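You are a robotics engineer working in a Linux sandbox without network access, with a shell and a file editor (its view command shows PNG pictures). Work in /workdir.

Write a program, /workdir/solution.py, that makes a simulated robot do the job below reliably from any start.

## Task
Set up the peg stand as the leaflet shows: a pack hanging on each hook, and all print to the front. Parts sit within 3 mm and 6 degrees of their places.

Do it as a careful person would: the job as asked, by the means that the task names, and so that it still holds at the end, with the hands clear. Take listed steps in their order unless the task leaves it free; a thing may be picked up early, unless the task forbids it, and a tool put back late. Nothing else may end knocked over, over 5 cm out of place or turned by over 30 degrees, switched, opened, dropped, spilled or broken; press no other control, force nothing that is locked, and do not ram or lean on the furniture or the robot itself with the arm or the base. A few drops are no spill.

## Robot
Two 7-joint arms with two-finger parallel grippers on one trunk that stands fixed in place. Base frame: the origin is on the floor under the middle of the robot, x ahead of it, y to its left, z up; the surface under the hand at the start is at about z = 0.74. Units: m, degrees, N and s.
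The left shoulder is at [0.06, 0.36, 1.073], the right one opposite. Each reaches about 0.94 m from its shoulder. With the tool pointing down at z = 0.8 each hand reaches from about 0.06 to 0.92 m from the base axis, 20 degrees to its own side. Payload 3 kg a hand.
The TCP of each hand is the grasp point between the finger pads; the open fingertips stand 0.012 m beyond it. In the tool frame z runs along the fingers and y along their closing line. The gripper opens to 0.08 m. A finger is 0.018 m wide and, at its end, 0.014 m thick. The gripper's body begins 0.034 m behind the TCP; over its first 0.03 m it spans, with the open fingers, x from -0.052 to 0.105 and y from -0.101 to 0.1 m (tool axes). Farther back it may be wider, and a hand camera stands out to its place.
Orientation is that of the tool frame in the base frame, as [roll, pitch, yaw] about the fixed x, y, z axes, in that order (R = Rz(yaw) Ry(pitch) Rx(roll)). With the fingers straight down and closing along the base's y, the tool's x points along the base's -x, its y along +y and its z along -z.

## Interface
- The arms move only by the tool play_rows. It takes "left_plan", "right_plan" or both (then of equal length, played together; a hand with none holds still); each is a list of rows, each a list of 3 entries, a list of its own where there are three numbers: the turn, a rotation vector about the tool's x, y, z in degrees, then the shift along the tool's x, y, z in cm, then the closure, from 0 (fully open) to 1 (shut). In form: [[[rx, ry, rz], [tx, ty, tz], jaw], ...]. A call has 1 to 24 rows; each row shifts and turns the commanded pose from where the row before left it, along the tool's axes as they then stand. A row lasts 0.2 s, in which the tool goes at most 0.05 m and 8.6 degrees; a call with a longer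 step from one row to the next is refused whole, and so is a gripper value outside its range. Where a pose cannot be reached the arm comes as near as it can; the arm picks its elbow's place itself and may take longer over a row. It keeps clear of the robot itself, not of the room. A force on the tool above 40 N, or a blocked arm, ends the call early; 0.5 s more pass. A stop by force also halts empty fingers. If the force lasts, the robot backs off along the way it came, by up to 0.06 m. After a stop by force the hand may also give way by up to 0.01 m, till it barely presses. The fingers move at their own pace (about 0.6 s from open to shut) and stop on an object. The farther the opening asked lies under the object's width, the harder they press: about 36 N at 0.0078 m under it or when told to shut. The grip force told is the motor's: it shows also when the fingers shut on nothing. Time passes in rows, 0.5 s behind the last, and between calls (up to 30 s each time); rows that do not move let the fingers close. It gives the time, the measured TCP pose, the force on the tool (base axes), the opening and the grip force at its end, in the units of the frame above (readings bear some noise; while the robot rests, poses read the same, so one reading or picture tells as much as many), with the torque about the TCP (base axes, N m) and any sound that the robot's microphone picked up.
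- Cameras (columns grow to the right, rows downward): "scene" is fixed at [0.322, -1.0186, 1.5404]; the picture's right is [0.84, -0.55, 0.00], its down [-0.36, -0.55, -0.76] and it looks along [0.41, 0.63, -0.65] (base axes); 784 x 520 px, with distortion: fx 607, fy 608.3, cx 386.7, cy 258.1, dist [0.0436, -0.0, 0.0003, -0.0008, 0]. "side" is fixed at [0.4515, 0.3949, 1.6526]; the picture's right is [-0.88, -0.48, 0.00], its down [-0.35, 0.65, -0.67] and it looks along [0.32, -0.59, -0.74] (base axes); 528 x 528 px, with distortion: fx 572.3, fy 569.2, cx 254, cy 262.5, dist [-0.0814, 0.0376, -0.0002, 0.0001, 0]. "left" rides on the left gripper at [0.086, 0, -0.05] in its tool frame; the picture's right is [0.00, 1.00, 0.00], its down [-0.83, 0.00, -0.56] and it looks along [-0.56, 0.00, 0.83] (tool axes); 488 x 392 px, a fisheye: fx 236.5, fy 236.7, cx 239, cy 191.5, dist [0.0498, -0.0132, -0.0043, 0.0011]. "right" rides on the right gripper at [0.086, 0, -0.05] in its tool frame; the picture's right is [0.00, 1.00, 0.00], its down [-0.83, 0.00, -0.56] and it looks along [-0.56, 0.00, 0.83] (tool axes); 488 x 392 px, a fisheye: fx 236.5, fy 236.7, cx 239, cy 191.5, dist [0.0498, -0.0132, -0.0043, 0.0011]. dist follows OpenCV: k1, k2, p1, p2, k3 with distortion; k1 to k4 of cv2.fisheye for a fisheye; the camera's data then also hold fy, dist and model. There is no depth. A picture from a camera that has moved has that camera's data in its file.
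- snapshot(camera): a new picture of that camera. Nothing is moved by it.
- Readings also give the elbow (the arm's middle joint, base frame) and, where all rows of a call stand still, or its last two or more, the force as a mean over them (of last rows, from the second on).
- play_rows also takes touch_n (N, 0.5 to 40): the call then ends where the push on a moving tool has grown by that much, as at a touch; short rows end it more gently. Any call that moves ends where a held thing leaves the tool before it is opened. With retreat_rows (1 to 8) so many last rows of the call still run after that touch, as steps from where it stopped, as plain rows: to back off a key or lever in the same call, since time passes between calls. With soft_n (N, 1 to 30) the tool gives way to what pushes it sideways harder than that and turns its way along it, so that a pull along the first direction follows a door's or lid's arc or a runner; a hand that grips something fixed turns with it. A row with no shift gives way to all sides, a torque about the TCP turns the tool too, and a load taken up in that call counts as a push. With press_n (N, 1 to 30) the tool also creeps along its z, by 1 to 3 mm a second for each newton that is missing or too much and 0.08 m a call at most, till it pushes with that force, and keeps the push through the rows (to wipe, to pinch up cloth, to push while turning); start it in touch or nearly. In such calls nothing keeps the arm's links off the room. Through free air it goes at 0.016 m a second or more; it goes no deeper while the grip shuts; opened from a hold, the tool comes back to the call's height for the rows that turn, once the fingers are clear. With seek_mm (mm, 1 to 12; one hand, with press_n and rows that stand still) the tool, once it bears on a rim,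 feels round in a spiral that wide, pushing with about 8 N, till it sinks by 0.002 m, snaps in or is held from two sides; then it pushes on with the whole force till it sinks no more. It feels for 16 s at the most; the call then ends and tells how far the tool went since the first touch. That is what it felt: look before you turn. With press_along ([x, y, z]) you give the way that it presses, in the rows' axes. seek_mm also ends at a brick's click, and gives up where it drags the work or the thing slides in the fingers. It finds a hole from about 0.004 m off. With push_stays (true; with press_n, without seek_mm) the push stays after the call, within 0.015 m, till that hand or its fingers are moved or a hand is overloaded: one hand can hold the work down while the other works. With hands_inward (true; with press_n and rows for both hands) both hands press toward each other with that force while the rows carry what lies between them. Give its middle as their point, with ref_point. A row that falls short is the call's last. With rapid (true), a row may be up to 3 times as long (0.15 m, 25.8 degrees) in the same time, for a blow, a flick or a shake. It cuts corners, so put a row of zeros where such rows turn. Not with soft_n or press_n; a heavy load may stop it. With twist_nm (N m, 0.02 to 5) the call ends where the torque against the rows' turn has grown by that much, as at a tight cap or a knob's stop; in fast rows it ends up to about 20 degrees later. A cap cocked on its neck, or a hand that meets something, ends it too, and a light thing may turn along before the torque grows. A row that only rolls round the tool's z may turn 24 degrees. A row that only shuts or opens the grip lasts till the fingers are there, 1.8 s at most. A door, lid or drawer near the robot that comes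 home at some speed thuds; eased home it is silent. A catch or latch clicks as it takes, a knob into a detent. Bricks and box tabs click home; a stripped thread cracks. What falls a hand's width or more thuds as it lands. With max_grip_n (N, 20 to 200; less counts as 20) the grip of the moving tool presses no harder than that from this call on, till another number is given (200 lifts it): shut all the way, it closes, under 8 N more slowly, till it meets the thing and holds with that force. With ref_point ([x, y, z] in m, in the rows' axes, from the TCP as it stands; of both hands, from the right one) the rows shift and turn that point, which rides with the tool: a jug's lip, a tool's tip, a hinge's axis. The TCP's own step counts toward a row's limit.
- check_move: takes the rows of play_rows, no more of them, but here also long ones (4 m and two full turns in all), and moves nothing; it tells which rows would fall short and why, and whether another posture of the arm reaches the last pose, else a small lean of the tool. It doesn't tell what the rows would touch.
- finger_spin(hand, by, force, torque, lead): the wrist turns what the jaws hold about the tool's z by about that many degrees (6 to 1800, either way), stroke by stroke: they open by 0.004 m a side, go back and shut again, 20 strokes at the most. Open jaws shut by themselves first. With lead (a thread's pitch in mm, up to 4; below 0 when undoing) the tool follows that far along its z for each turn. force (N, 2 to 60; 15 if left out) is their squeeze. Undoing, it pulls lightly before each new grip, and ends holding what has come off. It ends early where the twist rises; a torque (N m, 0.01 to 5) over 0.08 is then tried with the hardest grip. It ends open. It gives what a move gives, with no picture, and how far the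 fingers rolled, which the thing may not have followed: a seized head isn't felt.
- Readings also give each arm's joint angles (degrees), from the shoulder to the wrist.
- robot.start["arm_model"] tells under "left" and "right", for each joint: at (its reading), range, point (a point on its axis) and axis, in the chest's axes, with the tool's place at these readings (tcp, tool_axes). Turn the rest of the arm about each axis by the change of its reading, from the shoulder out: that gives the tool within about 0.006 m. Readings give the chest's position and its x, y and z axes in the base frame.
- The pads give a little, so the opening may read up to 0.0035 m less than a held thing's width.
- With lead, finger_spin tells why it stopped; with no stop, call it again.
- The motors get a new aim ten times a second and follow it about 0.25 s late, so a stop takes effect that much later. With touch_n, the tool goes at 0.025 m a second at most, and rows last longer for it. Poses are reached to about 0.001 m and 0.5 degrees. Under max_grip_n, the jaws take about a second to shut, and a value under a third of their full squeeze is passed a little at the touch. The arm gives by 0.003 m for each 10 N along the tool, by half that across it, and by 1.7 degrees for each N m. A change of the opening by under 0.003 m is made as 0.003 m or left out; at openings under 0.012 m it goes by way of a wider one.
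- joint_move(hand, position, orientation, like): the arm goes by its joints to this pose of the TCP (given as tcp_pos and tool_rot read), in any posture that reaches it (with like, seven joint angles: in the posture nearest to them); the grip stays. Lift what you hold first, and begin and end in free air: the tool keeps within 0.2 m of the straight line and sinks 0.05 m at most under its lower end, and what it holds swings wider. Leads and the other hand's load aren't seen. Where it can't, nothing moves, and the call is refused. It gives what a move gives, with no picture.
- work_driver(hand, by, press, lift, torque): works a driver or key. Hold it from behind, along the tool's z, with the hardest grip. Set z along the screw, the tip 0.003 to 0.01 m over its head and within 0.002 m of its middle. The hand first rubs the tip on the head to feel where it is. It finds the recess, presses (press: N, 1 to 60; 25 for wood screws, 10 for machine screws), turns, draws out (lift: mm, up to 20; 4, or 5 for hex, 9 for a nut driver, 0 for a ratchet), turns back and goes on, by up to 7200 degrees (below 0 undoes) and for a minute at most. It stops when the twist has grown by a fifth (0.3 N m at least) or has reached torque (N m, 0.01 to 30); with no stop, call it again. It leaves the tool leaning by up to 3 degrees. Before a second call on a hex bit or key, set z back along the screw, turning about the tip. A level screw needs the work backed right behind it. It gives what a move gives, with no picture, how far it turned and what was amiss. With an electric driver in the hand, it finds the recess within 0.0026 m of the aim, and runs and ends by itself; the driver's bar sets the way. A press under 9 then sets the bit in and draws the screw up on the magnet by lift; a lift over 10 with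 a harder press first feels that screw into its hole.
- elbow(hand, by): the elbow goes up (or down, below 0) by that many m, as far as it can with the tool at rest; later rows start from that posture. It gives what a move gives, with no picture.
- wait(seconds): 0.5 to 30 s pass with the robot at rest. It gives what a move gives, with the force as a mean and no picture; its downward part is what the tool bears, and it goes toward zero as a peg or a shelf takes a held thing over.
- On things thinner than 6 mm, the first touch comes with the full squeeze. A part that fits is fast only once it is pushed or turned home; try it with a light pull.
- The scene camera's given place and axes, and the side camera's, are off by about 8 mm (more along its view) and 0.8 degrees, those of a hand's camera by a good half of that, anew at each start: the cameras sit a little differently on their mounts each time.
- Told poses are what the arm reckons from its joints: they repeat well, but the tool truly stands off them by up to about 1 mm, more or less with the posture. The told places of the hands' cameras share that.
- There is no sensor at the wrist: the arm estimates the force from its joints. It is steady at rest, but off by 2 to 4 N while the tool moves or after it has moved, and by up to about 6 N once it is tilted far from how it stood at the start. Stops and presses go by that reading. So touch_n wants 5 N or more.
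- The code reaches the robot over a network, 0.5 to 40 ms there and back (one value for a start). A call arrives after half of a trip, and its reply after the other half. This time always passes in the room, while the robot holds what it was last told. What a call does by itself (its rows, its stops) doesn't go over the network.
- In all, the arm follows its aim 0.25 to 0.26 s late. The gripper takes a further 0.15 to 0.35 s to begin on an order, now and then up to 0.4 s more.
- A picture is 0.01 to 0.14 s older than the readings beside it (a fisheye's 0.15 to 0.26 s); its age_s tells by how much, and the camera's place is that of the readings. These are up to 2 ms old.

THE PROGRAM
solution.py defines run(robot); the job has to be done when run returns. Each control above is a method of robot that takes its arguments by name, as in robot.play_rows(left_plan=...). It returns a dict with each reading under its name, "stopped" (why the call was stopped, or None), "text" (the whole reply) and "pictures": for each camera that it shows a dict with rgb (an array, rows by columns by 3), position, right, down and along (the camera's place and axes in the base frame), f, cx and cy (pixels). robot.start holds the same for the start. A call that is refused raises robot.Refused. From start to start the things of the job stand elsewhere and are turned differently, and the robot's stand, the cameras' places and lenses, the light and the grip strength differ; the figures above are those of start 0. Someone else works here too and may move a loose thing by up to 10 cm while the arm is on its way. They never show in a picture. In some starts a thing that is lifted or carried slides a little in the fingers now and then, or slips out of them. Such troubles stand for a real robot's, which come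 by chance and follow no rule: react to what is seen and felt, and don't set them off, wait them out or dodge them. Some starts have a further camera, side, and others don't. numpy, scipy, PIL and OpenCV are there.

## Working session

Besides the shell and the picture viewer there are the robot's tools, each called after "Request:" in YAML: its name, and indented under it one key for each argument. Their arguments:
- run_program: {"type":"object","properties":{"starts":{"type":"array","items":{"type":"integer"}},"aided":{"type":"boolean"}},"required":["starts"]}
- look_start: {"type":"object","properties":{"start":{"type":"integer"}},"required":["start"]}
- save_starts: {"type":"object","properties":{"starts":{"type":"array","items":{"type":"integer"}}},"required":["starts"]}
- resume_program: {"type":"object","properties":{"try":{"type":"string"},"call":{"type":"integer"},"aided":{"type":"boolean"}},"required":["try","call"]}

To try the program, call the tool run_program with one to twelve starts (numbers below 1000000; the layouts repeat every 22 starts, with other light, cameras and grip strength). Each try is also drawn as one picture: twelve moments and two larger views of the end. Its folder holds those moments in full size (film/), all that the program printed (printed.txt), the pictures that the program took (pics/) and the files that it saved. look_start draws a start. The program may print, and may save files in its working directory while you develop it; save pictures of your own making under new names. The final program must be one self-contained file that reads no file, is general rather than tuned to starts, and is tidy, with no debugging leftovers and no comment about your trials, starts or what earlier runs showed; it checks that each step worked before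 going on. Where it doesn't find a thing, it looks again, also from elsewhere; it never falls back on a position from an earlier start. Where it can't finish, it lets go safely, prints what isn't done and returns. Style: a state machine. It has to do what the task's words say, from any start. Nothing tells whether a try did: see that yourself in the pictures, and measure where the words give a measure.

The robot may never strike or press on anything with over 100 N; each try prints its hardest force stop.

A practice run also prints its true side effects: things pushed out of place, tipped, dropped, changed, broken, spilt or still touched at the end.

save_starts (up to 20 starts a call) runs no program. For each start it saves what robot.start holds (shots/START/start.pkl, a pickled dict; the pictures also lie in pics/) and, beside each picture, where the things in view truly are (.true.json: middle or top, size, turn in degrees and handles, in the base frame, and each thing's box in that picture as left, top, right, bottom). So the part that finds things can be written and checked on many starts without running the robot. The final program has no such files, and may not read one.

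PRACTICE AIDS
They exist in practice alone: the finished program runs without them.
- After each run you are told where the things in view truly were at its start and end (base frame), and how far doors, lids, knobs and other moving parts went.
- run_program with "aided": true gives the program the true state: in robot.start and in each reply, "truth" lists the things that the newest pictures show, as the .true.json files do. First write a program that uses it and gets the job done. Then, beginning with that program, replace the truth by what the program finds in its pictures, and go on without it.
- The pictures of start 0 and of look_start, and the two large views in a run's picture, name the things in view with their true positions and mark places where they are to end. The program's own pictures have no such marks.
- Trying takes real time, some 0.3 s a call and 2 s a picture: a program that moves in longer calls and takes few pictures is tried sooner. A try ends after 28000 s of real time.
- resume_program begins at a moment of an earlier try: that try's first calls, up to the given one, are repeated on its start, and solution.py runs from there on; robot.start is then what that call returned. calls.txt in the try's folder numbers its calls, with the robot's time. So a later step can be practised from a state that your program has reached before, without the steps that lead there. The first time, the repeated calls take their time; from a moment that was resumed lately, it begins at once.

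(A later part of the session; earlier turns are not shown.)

Request:
run_program:
  starts: [62,63,64,65,66,67,68,69,70,71,72,73]
  aided: true

```text
start 62: the program ran to its end; ended at 602 s after 416 calls; force stops 0; side effects: none; picture: runs/025_start62/film.png
truly, at the start (base frame, m): display hook middle [0.68, 0.165, 0.785], turned -90.0 degrees; pack of hair pins middle [0.692, -0.505, 0.793], turned 26.0 degrees; display hook middle [0.68, 0.1, 0.785], turned -90.0 degrees; pack of hair ties middle [0.747, -0.435, 0.793], turned 84.0 degrees; display hook middle [0.68, 0.035, 0.785], turned -90.0 degrees; pack of hair clips middle [0.581, -0.336, 0.793], turned -166.0 degrees; header board middle [0.845, 0.13, 0.781], turned -90.0 degrees; peg stand frame middle [0.76, -0.2, 0.848], turned -90.0 degrees
truly, at the end (base frame, m): display hook middle [0.77, -0.115, 0.899], turned -90.0 degrees; pack of hair pins middle [0.765, -0.116, 0.839], turned -90.0 degrees; display hook middle [0.77, -0.201, 0.899], turned -90.0 degrees; pack of hair ties middle [0.765, -0.201, 0.839], turned -90.0 degrees; display hook middle [0.77, -0.285, 0.899], turned -90.0 degrees; pack of hair clips middle [0.766, -0.285, 0.839], turned -90.0 degrees; header board middle [0.801, -0.2, 0.975], turned -90.0 degrees
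The stand is set up.

start 63: the program ran to its end; ended at 550 s after 384 calls; force stops 0; side effects: none; picture: runs/025_start63/film.png
truly, at the start (base frame, m): display hook middle [0.68, 0.115, 0.785], turned -90.0 degrees; pack of hair pins middle [0.737, -0.477, 0.793], turned -23.0 degrees; display hook middle [0.68, 0.05, 0.785], turned -90.0 degrees; pack of hair ties middle [0.604, -0.609, 0.793], turned 167.0 degrees; display hook middle [0.68, -0.015, 0.785], turned -90.0 degrees; pack of hair clips middle [0.675, -0.543, 0.793], turned -53.0 degrees; header board middle [0.845, 0.08, 0.781], turned -90.0 degrees; peg stand frame middle [0.76, -0.25, 0.848], turned -90.0 degrees
truly, at the end (base frame, m): display hook middle [0.77, -0.165, 0.899], turned -90.0 degrees; pack of hair pins middle [0.765, -0.166, 0.839], turned -90.0 degrees; display hook middle [0.77, -0.25, 0.899], turned -90.0 degrees; pack of hair ties middle [0.765, -0.25, 0.839], turned -90.0 degrees; display hook middle [0.77, -0.335, 0.899], turned -90.0 degrees; pack of hair clips middle [0.765, -0.335, 0.839], turned -90.0 degrees; header board middle [0.8, -0.25, 0.975], turned -90.0 degrees
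The stand is set up.

start 64: the program ran to its end; ended at 707 s after 469 calls; force stops 0; side effects: none; picture: runs/025_start64/film.png
truly, at the start (base frame, m): display hook middle [0.68, 0.215, 0.785], turned -90.0 degrees; pack of hair pins middle [0.741, -0.567, 0.793], turned 63.0 degrees; display hook middle [0.68, 0.15, 0.785], turned -90.0 degrees; pack of hair ties middle [0.759, -0.429, 0.793], turned -60.0 degrees; display hook middle [0.68, 0.085, 0.785], turned -90.0 degrees; pack of hair clips middle [0.579, -0.56, 0.793], turned 25.0 degrees; header board middle [0.845, 0.18, 0.781], turned -90.0 degrees; peg stand frame middle [0.76, -0.15, 0.848], turned -90.0 degrees
truly, at the end (base frame, m): display hook middle [0.77, -0.065, 0.899], turned -90.0 degrees; pack of hair pins middle [0.765, -0.065, 0.839], turned -90.0 degrees; display hook middle [0.77, -0.15, 0.899], turned -90.0 degrees; pack of hair ties middle [0.765, -0.15, 0.839], turned -90.0 degrees; display hook middle [0.77, -0.234, 0.899], turned -90.0 degrees; pack of hair clips middle [0.766, -0.235, 0.839], turned -90.0 degrees; header board middle [0.8, -0.15, 0.975], turned -90.0 degrees
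PUT: the red pack slipped out of the fingers
HAND_OVER: the header has moved
The stand is set up.

start 65: the program ran to its end; ended at 838 s after 435 calls; force stops 0; side effects: ps hook1 on the floor; picture: runs/025_start65/film.png
truly, at the start (base frame, m): display hook middle [0.68, 0.115, 0.785], turned -90.0 degrees; pack of hair pins middle [0.597, -0.341, 0.793], turned 137.0 degrees; display hook middle [0.68, 0.05, 0.785], turned -90.0 degrees; pack of hair ties middle [0.704, -0.606, 0.793], turned 13.0 degrees; display hook middle [0.68, -0.015, 0.785], turned -90.0 degrees; pack of hair clips middle [0.649, -0.486, 0.793], turned 163.0 degrees; header board middle [0.845, 0.08, 0.781], turned -90.0 degrees; peg stand frame middle [0.76, -0.25, 0.848], turned -90.0 degrees
truly, at the end (base frame, m): display hook middle [0.77, -0.25, 0.9], turned -90.0 degrees; pack of hair pins middle [0.597, -0.341, 0.793], turned 137.0 degrees; display hook middle [0.142, -0.375, 0.01], turned 117.0 degrees; pack of hair ties middle [0.704, -0.606, 0.793], turned 13.0 degrees; display hook middle [0.77, -0.335, 0.9], turned -90.0 degrees; pack of hair clips middle [0.649, -0.486, 0.793], turned 163.0 degrees; header board middle [0.845, 0.08, 0.781], turned -90.0 degrees
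PUT: the hook slipped out of the fingers
PUT: the hook has slid in the fingers
HAND_OVER: the right arm was stopped: stopped in row 5 (left hand): the held thing left the tool; the commanded pose is now the measured one
RECOVER: the hook slipped out of the fingers
Not in place: hook, red pack, blue pack, yellow pack, header

start 66: the program ran to its end; ended at 555 s after 370 calls; force stops 0; side effects: none; picture: runs/025_start66/film.png
truly, at the start (base frame, m): display hook middle [0.68, 0.065, 0.785], turned -90.0 degrees; pack of hair pins middle [0.715, -0.726, 0.793], turned 155.0 degrees; display hook middle [0.68, 0.0, 0.785], turned -90.0 degrees; pack of hair ties middle [0.612, -0.349, 0.793], turned 72.0 degrees; display hook middle [0.68, -0.065, 0.785], turned -90.0 degrees; pack of hair clips middle [0.688, -0.574, 0.793], turned 31.0 degrees; header board middle [0.845, 0.03, 0.781], turned -90.0 degrees; peg stand frame middle [0.76, -0.3, 0.848], turned -90.0 degrees
truly, at the end (base frame, m): display hook middle [0.77, -0.215, 0.899], turned -90.0 degrees; pack of hair pins middle [0.765, -0.215, 0.839], turned -90.0 degrees; display hook middle [0.77, -0.3, 0.899], turned -90.0 degrees; pack of hair ties middle [0.765, -0.301, 0.839], turned -90.0 degrees; display hook middle [0.77, -0.385, 0.899], turned -90.0 degrees; pack of hair clips middle [0.765, -0.385, 0.839], turned -90.0 degrees; header board middle [0.802, -0.3, 0.975], turned -90.0 degrees
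The stand is set up.

start 67: the program ran to its end; ended at 548 s after 381 calls; force stops 0; side effects: none; picture: runs/025_start67/film.png
truly, at the start (base frame, m): display hook middle [0.68, 0.215, 0.785], turned -90.0 degrees; pack of hair pins middle [0.662, -0.374, 0.793], turned 126.0 degrees; display hook middle [0.68, 0.15, 0.785], turned -90.0 degrees; pack of hair ties middle [0.639, -0.136, 0.793], turned -110.0 degrees; display hook middle [0.68, 0.085, 0.785], turned -90.0 degrees; pack of hair clips middle [0.812, -0.442, 0.793], turned 36.0 degrees; header board middle [0.845, 0.18, 0.781], turned -90.0 degrees; peg stand frame middle [0.76, -0.15, 0.848], turned -90.0 degrees
truly, at the end (base frame, m): display hook middle [0.77, -0.065, 0.899], turned -90.0 degrees; pack of hair pins middle [0.765, -0.065, 0.839], turned -91.0 degrees; display hook middle [0.77, -0.15, 0.899], turned -90.0 degrees; pack of hair ties middle [0.765, -0.15, 0.839], turned -90.0 degrees; display hook middle [0.77, -0.235, 0.899], turned -90.0 degrees; pack of hair clips middle [0.765, -0.235, 0.839], turned -90.0 degrees; header board middle [0.8, -0.15, 0.975], turned -90.0 degrees
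The stand is set up.

start 68: the program ran to its end; ended at 542 s after 354 calls; force stops 0; side effects: none; picture: runs/025_start68/film.png
truly, at the start (base frame, m): display hook middle [0.68, 0.065, 0.785], turned -90.0 degrees; pack of hair pins middle [0.65, -0.561, 0.793], turned 9.0 degrees; display hook middle [0.68, 0.0, 0.785], turned -90.0 degrees; pack of hair ties middle [0.565, -0.737, 0.793], turned -123.0 degrees; display hook middle [0.68, -0.065, 0.785], turned -90.0 degrees; pack of hair clips middle [0.654, -0.625, 0.793], turned -23.0 degrees; header board middle [0.845, 0.03, 0.781], turned -90.0 degrees; peg stand frame middle [0.76, -0.3, 0.848], turned -90.0 degrees
truly, at the end (base frame, m): display hook middle [0.77, -0.215, 0.899], turned -90.0 degrees; pack of hair pins middle [0.765, -0.215, 0.839], turned -90.0 degrees; display hook middle [0.77, -0.3, 0.899], turned -90.0 degrees; pack of hair ties middle [0.766, -0.3, 0.839], turned -90.0 degrees; display hook middle [0.77, -0.385, 0.899], turned -90.0 degrees; pack of hair clips middle [0.766, -0.385, 0.839], turned -90.0 degrees; header board middle [0.8, -0.3, 0.975], turned -90.0 degrees
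The stand is set up.

start 69: the program ran to its end; ended at 719 s after 506 calls; force stops 0; side effects: none; picture: runs/025_start69/film.png
truly, at the start (base frame, m): display hook middle [0.68, 0.115, 0.785], turned -90.0 degrees; pack of hair pins middle [0.646, -0.611, 0.793], turned 96.0 degrees; display hook middle [0.68, 0.05, 0.785], turned -90.0 degrees; pack of hair ties middle [0.71, -0.507, 0.793], turned -129.0 degrees; display hook middle [0.68, -0.015, 0.785], turned -90.0 degrees; pack of hair clips middle [0.587, -0.475, 0.793], turned -23.0 degrees; header board middle [0.845, 0.08, 0.781], turned -90.0 degrees; peg stand frame middle [0.76, -0.25, 0.848], turned -90.0 degrees
truly, at the end (base frame, m): display hook middle [0.77, -0.165, 0.899], turned -90.0 degrees; pack of hair pins middle [0.766, -0.165, 0.839], turned -90.0 degrees; display hook middle [0.77, -0.249, 0.899], turned -90.0 degrees; pack of hair ties middle [0.765, -0.249, 0.839], turned -90.0 degrees; display hook middle [0.77, -0.334, 0.899], turned -90.0 degrees; pack of hair clips middle [0.765, -0.335, 0.839], turned -90.0 degrees; header board middle [0.8, -0.25, 0.975], turned -90.0 degrees
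PICK: the fingers didn't get hold of the hook
HAND_OVER: the header has slid in the fingers
The stand is set up.

start 70: the program ran to its end; ended at 535 s after 353 calls; force stops 0; side effects: none; picture: runs/025_start70/film.png
truly, at the start (base frame, m): display hook middle [0.68, 0.065, 0.785], turned -90.0 degrees; pack of hair pins middle [0.669, -0.555, 0.793], turned 117.0 degrees; display hook middle [0.68, 0.0, 0.785], turned -90.0 degrees; pack of hair ties middle [0.807, -0.551, 0.793], turned 17.0 degrees; display hook middle [0.68, -0.065, 0.785], turned -90.0 degrees; pack of hair clips middle [0.637, -0.329, 0.793], turned -2.0 degrees; header board middle [0.845, 0.03, 0.781], turned -90.0 degrees; peg stand frame middle [0.76, -0.3, 0.848], turned -90.0 degrees
truly, at the end (base frame, m): display hook middle [0.77, -0.215, 0.899], turned -90.0 degrees; pack of hair pins middle [0.766, -0.215, 0.839], turned -90.0 degrees; display hook middle [0.77, -0.3, 0.899], turned -90.0 degrees; pack of hair ties middle [0.764, -0.3, 0.839], turned -90.0 degrees; display hook middle [0.77, -0.385, 0.899], turned -90.0 degrees; pack of hair clips middle [0.765, -0.385, 0.839], turned -90.0 degrees; header board middle [0.8, -0.3, 0.975], turned -90.0 degrees
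The stand is set up.

start 71: the program ran to its end; ended at 545 s after 378 calls; force stops 0; side effects: none; picture: runs/025_start71/film.png
truly, at the start (base frame, m): display hook middle [0.68, 0.115, 0.785], turned -90.0 degrees; pack of hair pins middle [0.731, -0.783, 0.793], turned -157.0 degrees; display hook middle [0.68, 0.05, 0.785], turned -90.0 degrees; pack of hair ties middle [0.6, -0.489, 0.793], turned -150.0 degrees; display hook middle [0.68, -0.015, 0.785], turned -90.0 degrees; pack of hair clips middle [0.77, -0.531, 0.793], turned 116.0 degrees; header board middle [0.845, 0.08, 0.781], turned -90.0 degrees; peg stand frame middle [0.76, -0.25, 0.848], turned -90.0 degrees
truly, at the end (base frame, m): display hook middle [0.77, -0.165, 0.899], turned -90.0 degrees; pack of hair pins middle [0.765, -0.165, 0.839], turned -90.0 degrees; display hook middle [0.77, -0.25, 0.899], turned -90.0 degrees; pack of hair ties middle [0.765, -0.25, 0.839], turned -90.0 degrees; display hook middle [0.77, -0.334, 0.899], turned -90.0 degrees; pack of hair clips middle [0.766, -0.334, 0.839], turned -90.0 degrees; header board middle [0.8, -0.25, 0.975], turned -90.0 degrees
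The stand is set up.

start 72: the program ran to its end; ended at 747 s after 494 calls; force stops 0; side effects: none; picture: runs/025_start72/film.png
truly, at the start (base frame, m): display hook middle [0.68, 0.115, 0.785], turned -90.0 degrees; pack of hair pins middle [0.787, -0.565, 0.793], turned -45.0 degrees; display hook middle [0.68, 0.05, 0.785], turned -90.0 degrees; pack of hair ties middle [0.773, -0.684, 0.793], turned -175.0 degrees; display hook middle [0.68, -0.015, 0.785], turned -90.0 degrees; pack of hair clips middle [0.611, -0.417, 0.793], turned -54.0 degrees; header board middle [0.845, 0.08, 0.781], turned -90.0 degrees; peg stand frame middle [0.76, -0.25, 0.848], turned -90.0 degrees
truly, at the end (base frame, m): display hook middle [0.77, -0.165, 0.899], turned -90.0 degrees; pack of hair pins middle [0.765, -0.165, 0.839], turned -90.0 degrees; display hook middle [0.77, -0.251, 0.899], turned -90.0 degrees; pack of hair ties middle [0.765, -0.251, 0.839], turned -90.0 degrees; display hook middle [0.77, -0.335, 0.899], turned -90.0 degrees; pack of hair clips middle [0.765, -0.335, 0.839], turned -90.0 degrees; header board middle [0.8, -0.25, 0.975], turned -90.0 degrees
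PUT: the left arm was stopped: stopped in row 1 (right hand): the held thing left the tool; the commanded pose is now the measured one
RECOVER: the yellow pack slipped out of the fingers
PUT: the yellow pack slipped out of the fingers
PICK: the yellow pack is not where it was
HAND_OVER: the header has moved
The stand is set up.

start 73: the program ran to its end; ended at 964 s after 568 calls; force stops 0; side effects: none; picture: runs/025_start73/film.png
truly, at the start (base frame, m): display hook middle [0.68, 0.115, 0.785], turned -90.0 degrees; pack of hair pins middle [0.817, -0.567, 0.793], turned -58.0 degrees; display hook middle [0.68, 0.05, 0.785], turned -90.0 degrees; pack of hair ties middle [0.692, -0.638, 0.793], turned -70.0 degrees; display hook middle [0.68, -0.015, 0.785], turned -90.0 degrees; pack of hair clips middle [0.719, -0.525, 0.793], turned -113.0 degrees; header board middle [0.845, 0.08, 0.781], turned -90.0 degrees
truly, at the end (base frame, m): display hook middle [0.77, -0.25, 0.899], turned -90.0 degrees; pack of hair pins middle [0.765, -0.165, 0.839], turned -90.0 degrees; display hook middle [0.77, -0.165, 0.899], turned -90.0 degrees; pack of hair ties middle [0.765, -0.25, 0.839], turned -90.0 degrees; display hook middle [0.77, -0.335, 0.899], turned -90.0 degrees; pack of hair clips middle [0.766, -0.335, 0.839], turned -90.0 degrees; header board middle [0.802, -0.25, 0.975], turned -90.0 degrees
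PUT: the hook slipped out of the fingers
PICK: the fingers met something on the way to the hook
PUT: the hook has slid in the fingers
PUT: the red pack slipped out of the fingers
The stand is set up.
```

```bash
cd /workdir && cat ev.sh lg.sh; ./ev.sh 025 65 0 | cut -c1-260 | head -50; for s in 69 72 73; do echo == $s; ./ev.sh 025 $s 0 | cut -c1-200 | head -60; done
```

```text
#!/bin/sh
# ev.sh RUN START a b : the main events only
W=${W:-190} /workdir/lg.sh "$@" | grep -E 'INJECT|TROUBLE|SHORT|find |route|shifting|LAY_|GIVE|joint_move|LOST|STOP |Error' | grep -v 'route [a-z-]* lean0 [a-z]* *$' | sed -E 's/ (from|cam)\[[^]]*\]//g; s/ lean0//g; s/origin/o/g; s/hand-over/HO/g; s/ right/ R/g; s/ left / L /g; s/\(([-0-9]+\.[0-9]{3})[0-9] ([-0-9]+\.[0-9]{3})[0-9] ([-0-9]+\.[0-9]{3})[0-9]\)/(\1 \2 \3)/g; s/; the commanded.*one//; s/stopped in row//'
#!/bin/sh
# lg.sh RUN START [from-call [to-call]] : log lines, shortened
f=$(ls -d /workdir/runs/$(printf %03d $(expr $1 + 0))_start$2)/log.txt
awk -v a=${3:-0} -v b=${4:-99999} '{n=substr($2,2)+0; if ($2 !~ /^#/ || (n>=a && n<=b)) print}' $f | sed -E 's/^ *[0-9.]+ //; s/ +/ /g; s/\[ /[/g; s/ \]/]/g; s/-0\. /0 /g; s/\. / /g; s/\.\]/]/g; s/ cpu [0-9]+//' | cut -c1-${W:-170}
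#26 find frame [1, 2, 3, 4, 5] [1.63, 1.63, 1.63] (0.801 -0.249 0.741)[0 0 -0.6] ERR [1.7 0.6 1.6] yaw -0.6 tilt 0.0/0
#26 find leaflet [1, 2, 3, 4, 5, 6, 7, 8] [1.42, 1.41, 1.41] (0.956 -0.509 0.740)[-0.1 -0.5 -2.6] 
#26 find full holder [1, 2, 3, 4, 5, 6, 7, 8] [0.98, 0.97] (0.846 0.080 0.739)[0 -0.3 -0.1] 
#26 find rack [1, 2, 3, 4, 5, 6, 7, 8] [0.91, 0.91, 0.9] (0.710 0.050 0.739)[0.1 0.3 -0] 
#26 find red pack [1, 2, 3, 4, 5, 6, 7, 8] [1.52, 1.52, 1.52] (0.597 -0.340 0.740)[0.2 -0.4 -132.7] ERR [0.7 0.8 -0] yaw 0.3 tilt 0.4/0
#26 find blue pack [1, 2, 3, 4, 5, 6, 7, 8] [1.43, 1.43, 1.43] (0.704 -0.605 0.739)[0 0 103.8] ERR [0.5 0.1 -0.1] yaw 0.8 tilt 0.0/0
#26 find yellow pack [1, 2, 3, 4, 5, 6, 7, 8] [1.67, 1.67, 1.67] (0.649 -0.485 0.739)[0 -0.3 -107.2] ERR [0.2 0.6 -0.3] yaw -0.2 tilt 0.3/0
#26 find hook [1, 2, 3, 4, 5, 6, 7, 8] [1.41, 1.4, 1.39] (0.710 -0.015 0.790)[0.1 -0.3 -1] ERR [0.7 0.2 -0.1] yaw -1.0 tilt 0.3/1
#26 find hook [1, 2, 3, 4, 5, 6, 7, 8] [1.4, 1.4, 1.38] (0.710 0.049 0.790)[0 -0.2 -0.6] ERR [0.6 0.1 0] yaw -0.6 tilt 0.2/1
#26 find hook [1, 2, 3, 4, 5, 6, 7, 8] [1.42, 1.35, 1.16] (0.710 0.114 0.790)[0 -0.2 -0.6] ERR [0.8 -0.2 -0] yaw -0.6 tilt 0.2/1
#26 route o R x[0 -4 21] | bar R 
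#82 route o R x[0 2 22] | bar R 
#100 STOP R  8 (right hand): the held thing L the tool F [0.4, -1.1, 3.3] []
#101 LOST hook (0.659 -0.125 0.834)[-0.9 -0.5 0.4]
#101 TROUBLE the hook slipped out of the fingers
#110 find hook [29, 30, 31] [1.77, 1.77, 1.54] (0.710 -0.071 0.747)[72.9 89.9 64.9] ERR [-0.7 -0.9 0.5] yaw 72.9 tilt 90.0/90
#110 route NONE
#110 shifting ('right', '(0.688 -0.067 0.787)[-180 -15 -75]', 'w 1', 'z[-40 1 -22]')
#125 LAY_ASIDE ('hook', 1)
#129 LOST hook (0.608 -0.190 0.747)[94.9 89.1 41.6]
#139 find hook [35, 36, 37] [1.57, 1.57, 1.55] (0.608 -0.190 0.747)[18.4 89.9 -33.8] ERR [0.5 0 0.5] yaw 18.2 tilt 89.9/90
#139 route o R y[-8 0 13] | rack R x[0 2 22] | bar R 
#154 route table (0.626 0.259 0.747)[120 90 0] R y[-8 0 13] | rack R x[0 2 22] | bar R 
#169 route o R x[0 -6 22] | bar R 
#216 route o R y[-8 0 13] | rack R x[0 -6 22] | bar R 
#234 route table (0.626 0.259 0.747)[120 90 0] R y[-8 0 13] | rack R x[0 -6 22] | bar R 
#249 route o R y[-8 0 13] | rack R x[0 -6 22] | bar R 
#266 route rack R x[0 -6 22] | bar R 
#273 TROUBLE the hook has slid in the fingers
#278 route HO (0.624 0.098 0.932)[180 45 90] L x[0 -10 -16] | HO (0.620 0.093 0.940)[-90 0 180] R x[0 2 22] |
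#304 route HO (0.620 0.093 0.940)[-90 0 180] R x[0 2 22] | bar R 
#305 STOP R  5 (left hand): the held thing L the tool F [2.9, -3.1, 1.7] ['heard: thud']
#305 TROUBLE the R arm was stopped:  5 (left hand): the held thing L the tool
#306 STOP R F [1.5, -1.7, 3.6] ['heard: thud']
#308 LOST hook (0.626 0.100 0.932)[179.8 44.7 89.8]
#308 TROUBLE the hook slipped out of the fingers
#318 find hook [77, 78, 79] [0.66, 0.65, 0.63] None 
#327 find hook [80, 81, 82] [0.75, 0.74, 0.73] DIM (0.767 -0.121 0.902)[136.5 51.8 -128.3] ERR [9.7 138.9 28.3] yaw -128.3 tilt 116.7/0
#334 find hook [80, 81, 82, 83, 84] [0.77] None 
#359 find hook [85, 86, 87, 88, 89, 90, 91, 92] [] None 
#385 find hook [93, 94, 95, 96, 97, 98, 99, 100] [] None 
#399 SHORT R (0.760 -0.730 1.120)[180 0 -105] [-32.1 7.2 -6.8 1 0.3 -15.6] q [-34 58 19 24 -15 101 -85] other (0.419 0.329 1.100)[-179.7 0.2 -180] ['right hand out of reach, approa
#408 SHORT L (0.700 -0.130 1.100)[180 0 -160] [-30 23.2 -0.8 0 0 0] q [37 58 0 24 0 98 57] other (0.419 -0.500 1.100)[179.9 0 -179.9] ['left hand out of reach, approached as far as 
#408 find hook [101, 102, 103, 104, 105, 106] [] None 
#434 find hook [107, 108, 109, 110, 111, 112, 113, 114] [] None 
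#434 GIVE_UP ('hook', 0)
== 69
#29 find frame [1, 2, 3, 4, 5] [1.7, 1.7, 1.7] (0.798 -0.250 0.741)[-0.1 0.2 0.4] ERR [-1 -0.6 1.9] yaw 0.4 tilt 0.2/0
#29 find leaflet [1, 2, 3, 4, 5, 6, 7, 8] [1.53, 1.53, 1.53] (0.879 -0.547 0.741)[-0.1 -0.3 4.6] 
#29 find full holder [1, 2, 3, 4, 5, 6, 7, 8] [1.01] (0.846 0.079 0.739)[0 -0.3 -0.2] 
#29 find rack [1, 2, 3, 4, 5, 6, 7, 8] [0.95, 0.95, 0.93] (0.710 0.049 0.739)[0 0.2 -0.1] 
#29 find red pack [1, 2, 3, 4, 5, 6, 7, 8] [1.59, 1.58, 1.57] (0.645 -0.610 0.740)[0 -0.2 -174.8] ERR [0 0.6 0.2] yaw -0.8 tilt 0.2/0
#29 find blue pack [1, 2, 3, 4, 5, 6, 7, 8] [1.65, 1.65, 1.65] (0.709 -0.506 0.740)[-0.1 -0.1 -39.3] ERR [-0.2 0.5 0.1] yaw -0.3 tilt 0.1/0
#29 find yellow pack [1, 2, 3, 4, 5, 6, 7, 8] [1.4, 1.38, 1.38] (0.587 -0.473 0.740)[-0.1 0 67.5] ERR [-0.1 1.5 0.2] yaw 0.5 tilt 0.1/0
#29 find hook [1, 2, 3, 4, 5, 6, 7, 8] [1.51, 1.48, 1.48] (0.710 0.049 0.790)[0 -0.3 0.1] ERR [0.8 -0.5 -0.2] yaw 0.1 tilt 0.3/1
#29 find hook [1, 2, 3, 4, 5, 6, 7, 8] [1.49, 1.49, 1.42] (0.710 0.114 0.790)[0 -0.2 -0] ERR [0.8 -0.5 -0] yaw -0.0 tilt 0.2/1
#29 find hook [1, 2, 3, 4, 5, 6, 7, 8] [1.41, 1.37, 1.2] (0.710 -0.015 0.790)[0 -0.4 -0.7] ERR [0.6 -0.1 -0.2] yaw -0.7 tilt 0.4/1
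#29 route o R x[0 -4 21] | bar R 
#80 route o R x[0 2 22] | bar R 
#169 route o R x[0 -2 22] | bar R 
#184 TROUBLE the fingers didn't get hold of the hook
#191 route o R x[0 -7 20] | bar R 
#237 route o R x[0 -6 22] | bar R 
#289 route o R y[-5 0 82] | prong R 
#331 route o R y[-5 0 82] | prong R 
#371 route o R y[-5 0 82] | prong R 
#415 route o L x[0 126 64] | HO (0.615 0.100 0.905)[0 0 0] R x[0 0 68] | posts R 
#433 route HO (0.615 0.100 0.905)[0 0 0] R x[0 0 68] | posts R 
#439 TROUBLE the header has slid in the fingers
#444 route HO (0.595 0.000 1.005)[0 0 0] R x[0 0 68] | posts R 
== 72
#26 find frame [1, 2, 3, 4, 5] [1.64, 1.64, 1.64] (0.801 -0.253 0.742)[-0.2 -0.4 0.3] ERR [1.2 -3.6 1.9] yaw 0.3 tilt 0.4/0
#26 find leaflet [1, 2, 3, 4, 5, 6, 7, 8] [1.4, 1.4, 0.91] (0.868 -0.614 0.741)[-0.1 -0.3 1.1] 
#26 find full holder [1, 2, 3, 4, 5, 6, 7, 8] [0.93] (0.846 0.079 0.739)[0.1 -0.4 -0] 
#26 find rack [1, 2, 3, 4, 5, 6, 7, 8] [0.84, 0.84, 0.84] (0.710 0.049 0.740)[0.1 0.3 -0.1] 
#26 find red pack [1, 2, 3, 4, 5, 6, 7, 8] [1.26, 1.26, 1.25] (0.787 -0.565 0.740)[-0.1 0 45.7] ERR [0.1 -0.9 0.2] yaw 0.7 tilt 0.1/0
#26 find blue pack [1, 2, 3, 4, 5, 6, 7, 8] [1.53, 1.53, 1.52] (0.772 -0.684 0.740)[0 -0.3 -85.2] ERR [-0.4 -0.5 0.3] yaw -0.2 tilt 0.3/0
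#26 find yellow pack [1, 2, 3, 4, 5, 6, 7, 8] [1.45, 1.45, 1.45] (0.612 -0.417 0.740)[0 0.1 36.2] ERR [1.2 -0.3 -0] yaw 0.2 tilt 0.1/0
#26 find hook [1, 2, 3, 4, 5, 6, 7, 8] [1.48, 1.46, 1.45] (0.710 -0.015 0.790)[0 -0.3 -1] ERR [0.8 -0.4 -0.1] yaw -1.0 tilt 0.3/1
#26 find hook [1, 2, 3, 4, 5, 6, 7, 8] [1.47, 1.45, 1.3] (0.710 0.049 0.790)[0 -0.2 -1.2] ERR [0.8 -0.3 0.3] yaw -1.2 tilt 0.2/1
#26 find hook [1, 2, 3, 4, 5, 6, 7, 8] [1.45, 1.44, 1.28] (0.710 0.113 0.790)[-0.1 -0.3 -1.1] ERR [0.6 -0.6 0.2] yaw -1.1 tilt 0.3/1
#26 route o R x[0 -4 21] | bar R 
#72 route o R x[0 2 22] | bar R 
#126 route o R x[0 -6 22] | bar R 
#173 route o R y[-5 0 82] | prong R 
#215 route o R y[-5 0 82] | prong R 
#255 route o R y[-5 0 82] | prong R 
#273 STOP L  1 (right hand): the held thing L the tool F [1.4, 1.9, -0.3] []
#273 TROUBLE the L arm was stopped:  1 (right hand): the held thing L the tool
#275 LOST yellow pack (0.707 -0.338 0.817)[-0.1 -1.1 0.1]
#275 TROUBLE the yellow pack slipped out of the fingers
#286 find yellow pack [75, 76, 77] [1.96, 1.96, 1.48] (0.729 -0.333 0.763)[-149.4 89.9 -142.2] ERR [0.1 -0.1 -0.4] yaw -149.2 tilt 90.1/90
#286 route NONE
#286 shifting ('right', '(0.729 -0.334 0.776)[-180 34 -165]', 'w 47', 'y[-13 -1 0]')
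#302 LAY_ASIDE ('yellow pack', 2)
#306 LOST yellow pack (0.650 -0.547 0.755)[160 89.7 -57.8]
#315 find yellow pack [81, 82, 83] [1.99, 1.98, 1.97] (0.650 -0.545 0.750)[-72 89.8 75.5] ERR [-0.3 -0.3 0.4] yaw -72.5 tilt 89.9/90
#315 route o R y[-10 0 62] | table (0.610 -0.515 0.740)[0 0 90] R y[-5 0 82] | prong R 
#330 route table (0.610 -0.515 0.740)[0 0 90] R y[-5 0 82] | prong R 
#331 STOP R  14 (right hand): the held thing L the tool F [-1.3, -0.6, 0.1] []
#332 LOST yellow pack (0.602 -0.536 0.775)[8.2 20.4 98.9]
#332 TROUBLE the yellow pack slipped out of the fingers
#341 find yellow pack [87, 88, 89] [2.01, 2.01, 2.0] (0.594 -0.538 0.750)[-79.9 89.9 23.6] ERR [0.7 0 0.4] yaw -80.4 tilt 90.0/90
#341 route o R y[-7 0 81] | prong R 
#345 LOST yellow pack (0.594 -0.538 0.750)[-79.9 89.9 23.6]
#345 TROUBLE the yellow pack is not where it was
#354 find yellow pack [91, 92, 93] [1.91, 1.91, 1.45] (0.659 -0.607 0.750)[-89 89.6 13.3] ERR [-0.2 -0.1 0.5] yaw -88.7 tilt 90.0/90
#354 route o R y[-7 0 81] | prong R 
#395 route o L x[0 126 64] | HO (0.630 0.100 0.905)[0 0 0] R x[0 0 68] | posts R 
#412 route HO (0.630 0.100 0.905)[0 0 0] R x[0 0 68] | posts R 
#426 TROUBLE the header has moved
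#432 route HO (0.630 0.030 0.825)[0 0 0] R x[0 0 68] | posts R 
== 73
#26 find frame [1, 2, 3, 4, 5] [1.63, 1.63, 1.63] (0.799 -0.252 0.733)[-0.1 -0.2 0] ERR [-1.2 -1.9 -6.3] yaw 0.0 tilt 0.2/0
#26 find leaflet [1, 2, 3, 4, 5, 6, 7, 8] [1.36, 1.36, 0.85] (0.920 -0.533 0.740)[-0.1 -0.4 -10.9] 
#26 find full holder [1, 2, 3, 4, 5, 6, 7, 8] [1.08] (0.845 0.080 0.739)[0.1 -0.1 -0.1] 
#26 find rack [1, 2, 3, 4, 5, 6, 7, 8] [1.03, 1.03, 1.01] (0.710 0.049 0.739)[0.1 0.1 -0.1] 
#26 find red pack [1, 2, 3, 4, 5, 6, 7, 8] [1.34, 1.33, 1.33] (0.815 -0.567 0.740)[0 0.1 31.8] ERR [-1.2 -0.8 0.2] yaw -0.2 tilt 0.1/0
#26 find blue pack [1, 2, 3, 4, 5, 6, 7, 8] [1.57, 1.56, 1.56] (0.691 -0.638 0.740)[-0.1 -0.1 19.6] ERR [-0.8 -0.5 0.2] yaw -0.4 tilt 0.2/0
#26 find yellow pack [1, 2, 3, 4, 5, 6, 7, 8] [1.68, 1.67, 1.67] (0.718 -0.524 0.739)[-0.2 -0.2 -23.6] ERR [-0.8 0.6 -0.1] yaw -0.6 tilt 0.2/0
#26 find hook [1, 2, 3, 4, 5, 6, 7, 8] [1.6, 1.54, 1.54] (0.710 0.049 0.789)[0 -0.4 -0.8] ERR [0.3 0 -0.3] yaw -0.8 tilt 0.4/1
#26 find hook [1, 2, 3, 4, 5, 6, 7, 8] [1.53, 1.53, 1.51] (0.710 -0.015 0.789)[0 -0.3 -0.4] ERR [0.5 -0.4 -0.5] yaw -0.4 tilt 0.3/1
#26 find hook [1, 2, 3, 4, 5, 6, 7, 8] [1.53, 1.49, 1.33] (0.710 0.114 0.789)[0 -0.2 -0.1] ERR [0.4 -0.3 -0.2] yaw -0.1 tilt 0.2/1
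#26 route o R x[0 -4 21] | bar R 
#72 route o R x[0 2 22] | bar R 
#90 STOP R  16 (right hand): the held thing L the tool F [0.7, -2.3, -0.6] ['heard: thud']
#91 LOST hook (0.659 -0.249 0.950)[0 0.1 -0.4]
#91 TROUBLE the hook slipped out of the fingers
#100 find hook [25, 26, 27] [1.58, 1.55, 1.42] (0.678 -0.227 0.755)[8.2 68.8 10.1] ERR [0.2 -1.7 1.1] yaw 8.1 tilt 69.0/69
#100 route o R y[-8 0 13] | table (0.624 0.271 0.747)[150 90 0] R y[-8 0 13] | rack R x[0 2 22] from[0 -
#111 TROUBLE the fingers met something on the way to the hook
#118 route o R y[-8 0 13] | table (0.624 0.271 0.747)[150 90 0] R y[-8 0 13] | rack R x[0 2 22] from[0 -
#133 route table (0.624 0.271 0.747)[150 90 0] R y[-8 0 13] | rack R x[0 2 22] | bar R 
#150 route o R x[0 -6 22] | bar R 
#203 route o R y[-8 0 13] | rack R x[0 -6 22] | bar R 
#222 route table (0.626 0.269 0.747)[120 90 0] R y[-8 0 13] | rack R x[0 -6 22] | bar R 
#228 TROUBLE the hook has slid in the fingers
#233 route HO (0.624 0.098 0.932)[180 45 90] L x[0 -10 -16] | HO (0.620 0.093 0.940)[-90 0 180] R x[0 2 22] |
#257 route HO (0.620 0.093 0.940)[-90 0 180] R x[0 2 22] | bar R 
#259 joint_move R [-21 -30 0 144 0 66 -21] -> [-20.5, -30.0, -0.7, 144.0, -0.4, 66.2, -20.5] None
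#319 route o R y[-5 0 82] | prong R 
#349 STOP R  5 (right hand): the held thing L the tool F [-1.4, -1.4, 0.3] []
#350 LOST red pack (0.739 -0.166 0.791)[0.1 -1.1 0.2]
#350 TROUBLE the red pack slipped out of the fingers
#361 find red pack [90, 91, 92] [1.56, 1.55, 1.54] (0.726 -0.165 0.753)[0 0.1 0.2] ERR [0 -0.2 -0.1] yaw 0.2 tilt 0.1/0
#361 route o R y[-6 0 81] | prong R 
#401 route o R y[-5 0 82] | prong R 
#441 route o R y[-5 0 82] | prong R 
#482 route o L x[0 126 64] | HO (0.625 0.100 0.905)[0 0 0] R x[0 0 68] | posts R 
#485 joint_move R [-21 -30 0 144 0 66 -21] -> [-20.7, -29.9, -0.6, 144.0, -0.2, 65.9, -21.1] None
#501 route HO (0.625 0.100 0.905)[0 0 0] R x[0 0 68] | posts R 
```

View /workdir/runs/025_start65/film.png

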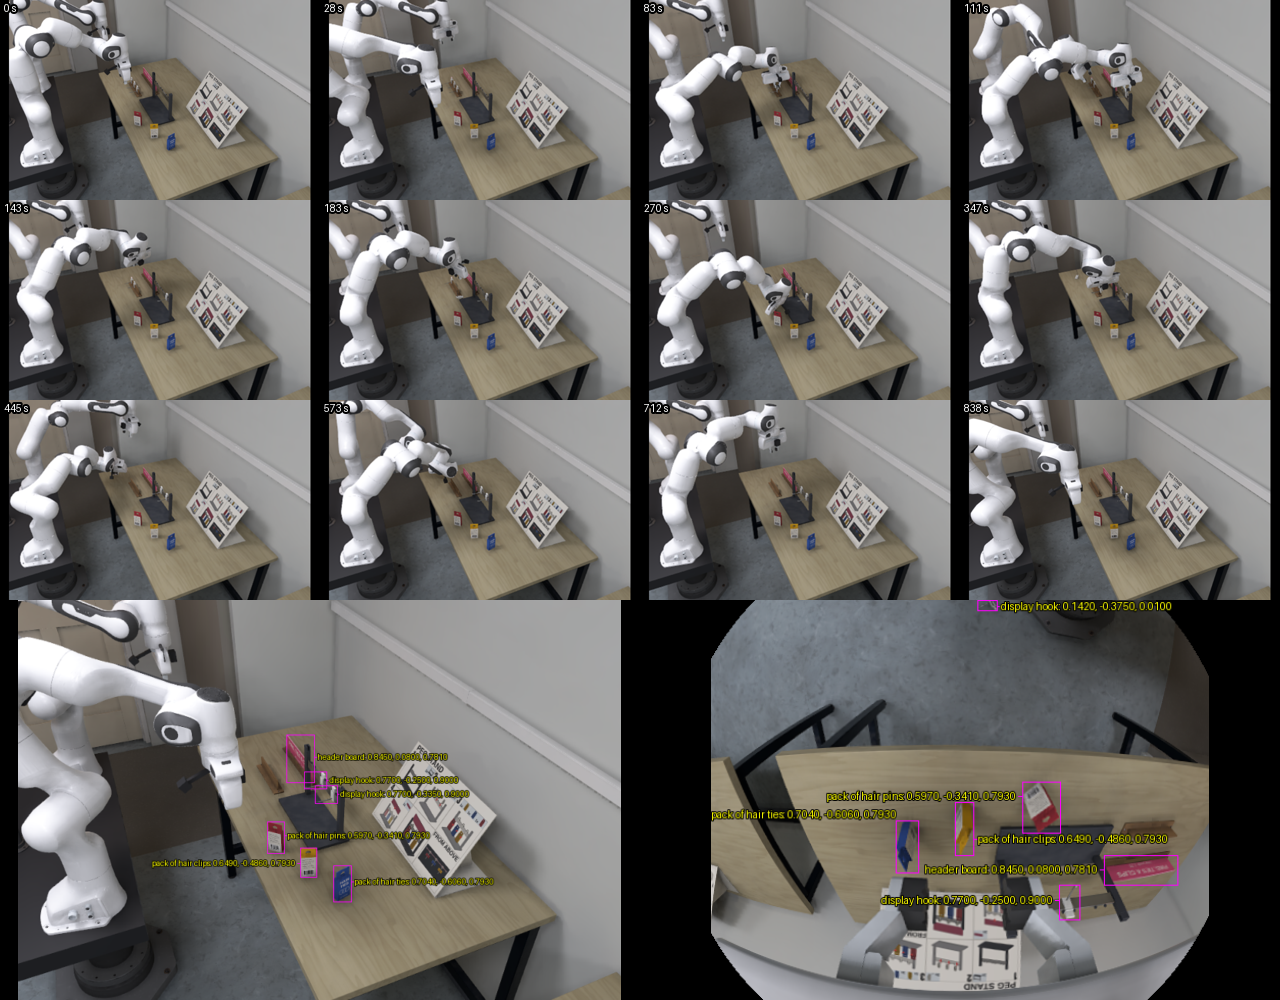

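```bash
cd /workdir && W=230 ./lg.sh 025 65 139 156; W=230 ./lg.sh 025 65 216 280 | grep -v -E "CHOOSE|PLAN"; echo; W=230 ./lg.sh 025 73 203 234 | grep -v -E "CHOOSE|PLAN"; cat t_fall3.py
```

```text
#139 find hook [35, 36, 37] [1.57, 1.57, 1.55] (0.6086 -0.1900 0.7475)[18.4 89.9 -33.8] ERR [0.5 0 0.5] yaw 18.2 tilt 89.9/90
#139 CHOOSE ('hook', 1)
#139 PLAN ('hook', 1)
#139 route origin lean0 right y[-8 0 13] from[-92 0 38] cam[4 0 9] | rack lean0 right x[0 2 22] from[0 -50 87] cam[0 9 5] | bar lean0 right 
#139 PICK ('hook', 1)
#143 follow hook [38] True [1.51, 1.51] moved [-0.7 -0.6 -0.4 0.3 -0.1 0.8] ERR [-0.4 -0.8 0.1] yaw 104.8 tilt 90.1/90
#147 follow hook [39, 38] True [1.31, 1.33] moved [-0.5 1 -0.2 -0.1 0.4 -0.8] ERR [-0.6 0.3 -0.1] yaw -164.3 tilt 90.3/90
#151 follow hook [40, 39, 38] True [1.15, 1.15] moved [-0.3 0.4 0 0.1 0.1 -0.3] ERR [-0.8 0.7 -0.1] yaw -169.7 tilt 90.4/90
#153 jaws right 0 {'max_grip_n': 200} -> 0.0196 F [2.1 -2.2 2.2]
#154 PLAN ('hook', 1)
#154 route table (0.6267 0.2595 0.7473)[120 90 0] right y[-8 0 13] from[-92 0 38] cam[4 0 9] | rack lean0 right x[0 2 22] from[0 -50 87] cam[0 9 5] | bar lean0 right 
#154 PUT ('hook', 1)
#216 follow hook [56, 57] True [1.15, 1.03] moved [-0.3 -0.6 -0.7 -1.5 0.1 0.3] ERR [0.6 -0.8 0.7] yaw 0.6 tilt 1.3/0
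#216 measure hook [56, 57] met 0.75 moved [-0.4 0.3 0.3 0 0 0.1] ERR [0.2 -0.5 1] yaw 0.6 tilt 1.3/0
#216 measure frame [56, 57] met 0.69 moved [0 0.2 0.1 0 -0.1 -0] ERR [0.5 -0.3 0.2] yaw -0.1 tilt 0.0/0
#216 route origin lean0 right y[-8 0 13] from[-92 0 38] cam[4 0 9] | rack lean0 right x[0 -6 22] from[0 -50 87] cam[0 9 5] | bar lean0 right 
#216 PICK ('hook', 0)
#217 move left 16 (0.4200 0.3300 1.1000)[180 0 180] [-1.7 -0.9 -0.5 -0.1 -0.2 0.2] q [18 -36 -12 148 -7 68 12]
#223 follow hook [58] True [1.7] moved [0.3 0.6 -0.9 0 0 -0.3] ERR [0.8 0.8 -0.6] yaw 174.2 tilt 90.2/90
#227 follow hook [59, 58] True [1.62] moved [0.9 1.8 -0.3 0.3 -0.1 -0.2] ERR [1.7 2.5 -0.9] yaw -179.5 tilt 90.5/90
#229 feel right False left [-0.4 0.2 0.7 -0.1 0 -0.2] F [-0.7 -2.6 4.9]
#231 follow hook [60, 59, 58] True [1.41, 1.4] moved [-0.1 -0.4 0.5 0 -0.1 -0.4] ERR [1.6 2.1 -0.3] yaw 172.9 tilt 90.5/90
#233 jaws right 0 {'max_grip_n': 200} -> 0.0196 F [-0.5 -1.7 5.6]
#234 route table (0.6267 0.2595 0.7473)[120 90 0] right y[-8 0 13] from[-92 0 38] cam[4 0 9] | rack lean0 right x[0 -6 22] from[0 -50 87] cam[0 9 5] | bar lean0 right 
#234 PUT ('hook', 0)
#241 follow hook [61, 62] True [0.92, 0.95] moved [-0.5 -0.5 1.5 -0.5 0.4 -0.1] ERR [1.5 1 0.4] yaw -3.0 tilt 89.4/89
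#241 track hook [61, 62] True moved [-0.5 -0.5 0.7 -0.4 0.4 -0.1] ERR [1.4 1 -0.5] yaw -2.8 tilt 89.5/89
#243 feel right False left [0.5 0.2 1.6 0 0.1 -0.1] F [-0.3 -3.4 6]
#245 CHECK ('hook', 0)
#249 follow hook [63, 64] True [1.49, 1.49] moved [-1.1 -0.7 -0.2 0 -0.2 0.7] ERR [-0.4 0.3 0.2] yaw 140.2 tilt 90.1/90
#249 route origin lean0 right y[-8 0 13] from[-92 0 38] cam[4 0 9] | rack lean0 right x[0 -6 22] from[0 -50 87] cam[0 9 5] | bar lean0 right 
#249 PICK ('hook', 0)
#255 follow hook [65] True [1.74] moved [0.8 0.8 -0.7 0.1 0 -0.1] ERR [0.3 1 -0.5] yaw 175.7 tilt 90.2/90
#259 follow hook [66, 65] True [1.68, 1.68] moved [0.8 1.7 -0.3 0.3 -0.2 -0] ERR [1 2.6 -0.8] yaw 174.1 tilt 90.6/90
#261 feel right False left [-0.7 0.4 0.9 0.3 0 0] F [0.4 -2.3 4.7]
#263 follow hook [67, 66, 65] True [1.49, 1.48] moved [2.4 4 -0.1 -0.6 0.3 0] ERR [3.6 6.9 -1] yaw 40.4 tilt 89.9/90
#265 jaws right 0 {'max_grip_n': 200} -> 0.0196 F [0.3 -2.4 5.4]
#266 route rack lean0 right x[0 -6 22] from[0 -50 87] cam[0 9 5] | bar lean0 right 
#266 PUT ('hook', 0)
#273 follow hook [68, 69] True [1.55, 1.57] moved [-0.5 -0.4 7 0.3 -1 -0.1] ERR [1.7 -0.4 -0.4] yaw -0.3 tilt 0.8/1
#273 follow hook [68, 69] True [1.67, 1.66, 1.66, 1.66, 1.67, 1.67, 1.67, 1.66, 1.66, 1.66, 1.65] moved [-0.5 0.2 0.8 -0.2 -1.3 0.3] ERR [0.6 -0.3 0.3] yaw -0.2 tilt 0.9/1
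#273 follow hook [68, 69] True [1.66, 1.67] moved [-0.4 0 0.2 0 0 0] ERR [0.2 -0.3 0.5] yaw -0.2 tilt 1.0/1
#273 track hook [68, 69] True moved [-2.1 -0.4 7.9 0.6 -1.1 -0] ERR [0.1 -0.4 0.5] yaw -0.2 tilt 1.1/1
#273 TROUBLE the hook has slid in the fingers
#273 RECOVER ('hook', 0)
#278 follow hook [70, 71] True [1.69, 1.71] moved [-0.2 0.2 -0.4 -0.2 0 -0.1] ERR [-0.2 0 0.1] yaw -0.3 tilt 1.0/1
#278 track hook [70, 71] True moved [-0.2 0 -0.2 0.1 0 -0] ERR [-0.2 -0.2 0.3] yaw -0.2 tilt 1.2/1
#278 route hand-over (0.6249 0.0985 0.9324)[180 45 90] left x[0 -10 -16] from[0 -71 -71] cam[0 -7 7] | hand-over (0.6207 0.0936 0.9401)[-90 0 180] right x[0 2 22] from[0 -50 87] cam[0 9 5] | bar lean0 right 
#278 HAND_OVER ('hook', 0)

#203 follow hook [52, 53] True [1.19, 1.03] moved [-0.5 -0.1 0.4 0.1 0.3 0.6] ERR [0.8 -2.1 0.8] yaw 0.6 tilt 0.7/0
#203 measure hook [52, 53] met 0.77 moved [-0.1 0.2 0 0 0 -0.1] ERR [0.6 -1.9 0.9] yaw 0.5 tilt 0.7/0
#203 measure frame [52, 53] met 0.80 moved [0.1 0.2 0.1 0 -0.2 -0] ERR [0.5 -0.7 -0.5] yaw -0.2 tilt 0.1/0
#203 route origin lean0 right y[-8 0 13] from[-92 0 38] cam[4 0 9] | rack lean0 right x[0 -6 22] from[0 -50 87] cam[0 9 5] | bar lean0 right 
#203 PICK ('hook', 0)
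#211 follow hook [54] True [1.74, 1.71] moved [0.7 1.5 -0.6 -0.4 -0.3 -0.2] ERR [1 0.5 -0.2] yaw 132.8 tilt 90.1/90
#215 follow hook [55, 54] True [1.74, 1.74] moved [1.7 1.2 -0.6 0.2 -0.2 0.4] ERR [2.6 1.6 -0.8] yaw 172.1 tilt 90.5/90
#219 follow hook [56, 55, 54] True [1.65, 1.65] moved [4.2 2.3 -0.5 -0.6 0.9 -0.2] ERR [7.3 4.2 -1.4] yaw 8.0 tilt 89.4/90
#221 jaws right 0 {'max_grip_n': 200} -> 0.0196 F [-0.4 -2.1 0.4]
#222 route table (0.6267 0.2695 0.7473)[120 90 0] right y[-8 0 13] from[-92 0 38] cam[4 0 9] | rack lean0 right x[0 -6 22] from[0 -50 87] cam[0 9 5] | bar lean0 right 
#222 PUT ('hook', 0)
#228 follow hook [57, 58] True [1.06, 0.97] moved [-0.8 -0.7 1.6 -0.8 0.5 -0.2] ERR [3.4 5 -1.2] yaw 10.0 tilt 89.2/89
#228 follow hook [57, 58] True [1.03, 1.17, 1.17, 1.15, 1.08, 1.16, 1.12, 1.19, 1.07, 1.05, 1.13] moved [-1.3 -2.5 1 -0.4 0 0.6] ERR [1.5 2.1 -0.1] yaw 17.3 tilt 88.8/89
#228 follow hook [57, 58] True [1.14, 1.15] moved [-0.2 -0.3 0.1 0 0 -0] ERR [1.3 1.8 -0.1] yaw 17.3 tilt 88.8/89
#228 track hook [57, 58] True moved [-3.3 -4.3 2.9 -1.3 0.4 0.4] ERR [0.9 1.7 0] yaw 21.3 tilt 88.7/89
#228 TROUBLE the hook has slid in the fingers
#228 RECOVER ('hook', 0)
#233 follow hook [59, 60] True [1.12, 1.14] moved [0.1 -0.5 0.1 0.1 0.1 -0.1] ERR [1 1.2 0.1] yaw 18.0 tilt 88.8/89
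#233 track hook [59, 60] True moved [-0.3 -0.3 0 0.1 0 0.1] ERR [0.6 1.4 0] yaw 21.9 tilt 88.8/89
#233 route hand-over (0.6249 0.0985 0.9324)[180 45 90] left x[0 -10 -16] from[0 -71 -71] cam[0 -7 7] | hand-over (0.6207 0.0936 0.9401)[-90 0 180] right x[0 2 22] from[0 -50 87] cam[0 9 5] | bar lean0 right 
#233 HAND_OVER ('hook', 0)
"""t_fall3.py kind seed n : things in random rests on the table/base; route, else shift + lay aside + route"""
import sys; sys.path.insert(0,'/workdir')
from tools import *
import time
kind=sys.argv[1]; rng=np.random.default_rng(int(sys.argv[2])); N=int(sys.argv[3]); C={}
def jobfor(run,st,slot):
    if (run,st,slot) not in C:
        for f in sorted(glob.glob(rundir(run,st)+'state_*_plan.bin')):
            S,job=lstate(run,st,int(f.split('state_')[1][:4]),'plan')
            if kind in job.task.thing.name and job.task.slot==slot and not job.task.thing.carrier: break
        C[run,st,slot]=S,job
    return C[run,st,slot]
n={}
def desc(r): return '-'.join(s.site.kind[:4]+s.arm.side[0] for s in r)
for k in range(N):
    run,st=[(16,'1'),(16,'2'),(17,'12'),(17,'9')][rng.integers(4)]; slot=None if kind=='header' else int(rng.integers(3))
    S,job=jobfor(run,st,slot); S.DEV['job']=job; S.DEV['log']=open('/dev/null','w'); th=job.task.thing; sc=job.scene; pl=job.planner
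    for arm in job.skills.arms: arm.pose=S.PARKED[arm.side]; arm.joints=arm.kinematics.solve(arm.pose[None])[0][0]; arm.held=None
    th.carrier=None; F=sc.frame.pose[:3,3]
    while True:
        ri=rng.integers(len(th.shape.rests)); p=F+[rng.uniform(-.27,.06),rng.uniform(-.3,.42),0]
        P=S.about(S.Z,rng.uniform(0,360))@th.shape.rests[ri]; mid=S.transform(P,th.shape.middle[None])[0]
        ok=False
        for z in (S.TABLE_Z+.0003,S.TABLE_Z+.0125):
            th.pose=S.moved(P,np.r_[p[:2]-mid[:2],z]); g=th.solid.clearance(S.Boxes.join(t.solid for t in sc.known(th)))[0]
            if g>0 and (z<S.TABLE_Z+.005 or g<.002 and sc.is_over_frame(th)): ok=True; break
        if ok and sc.table.margin(th.middle)>.02 and not (kind=='hook' and ri==0): break
    t=time.time(); txt='%d %s:%s slot %s rest %d rel %s'%(k,run,st,slot,ri,((th.middle-F)*1e3).round()[:2]); res=''
    for rounds in range(3):
        r=pl.route(th,pl.goals(*job.task))
        if r: res+='route'; txt+=' '+desc(r); break
        d=pl.shifting(th)
        if not d: res+='NONE'; break
        d=d[0]; arm=d.arm; arm.grasp=d.grasp; arm.width=d.grasp.width; th.pose=d.site.way[-1]; arm.pose=th.pose@d.grasp.pose; arm.hold(th)
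        L=pl.lay_downs(arm); arm.held=th.carrier=None; arm.pose=S.PARKED[arm.side]; arm.width=.08
        if not L: res+='NOLAY'; break
        th.pose=S.moved(L[0].way[0],-.002*S.Z); th.pose=sc.settled(th) if sc.settled(th) is not None else th.pose; res+='shift-'; txt+=' shift%s w%.0f->%s'%(arm.side[0],d.grasp.width*1e3,th.middle[:2].round(2))
    n[res]=n.get(res,0)+1; print(txt,res,'%.0fs'%(time.time()-t),flush=True)
print(n)
```

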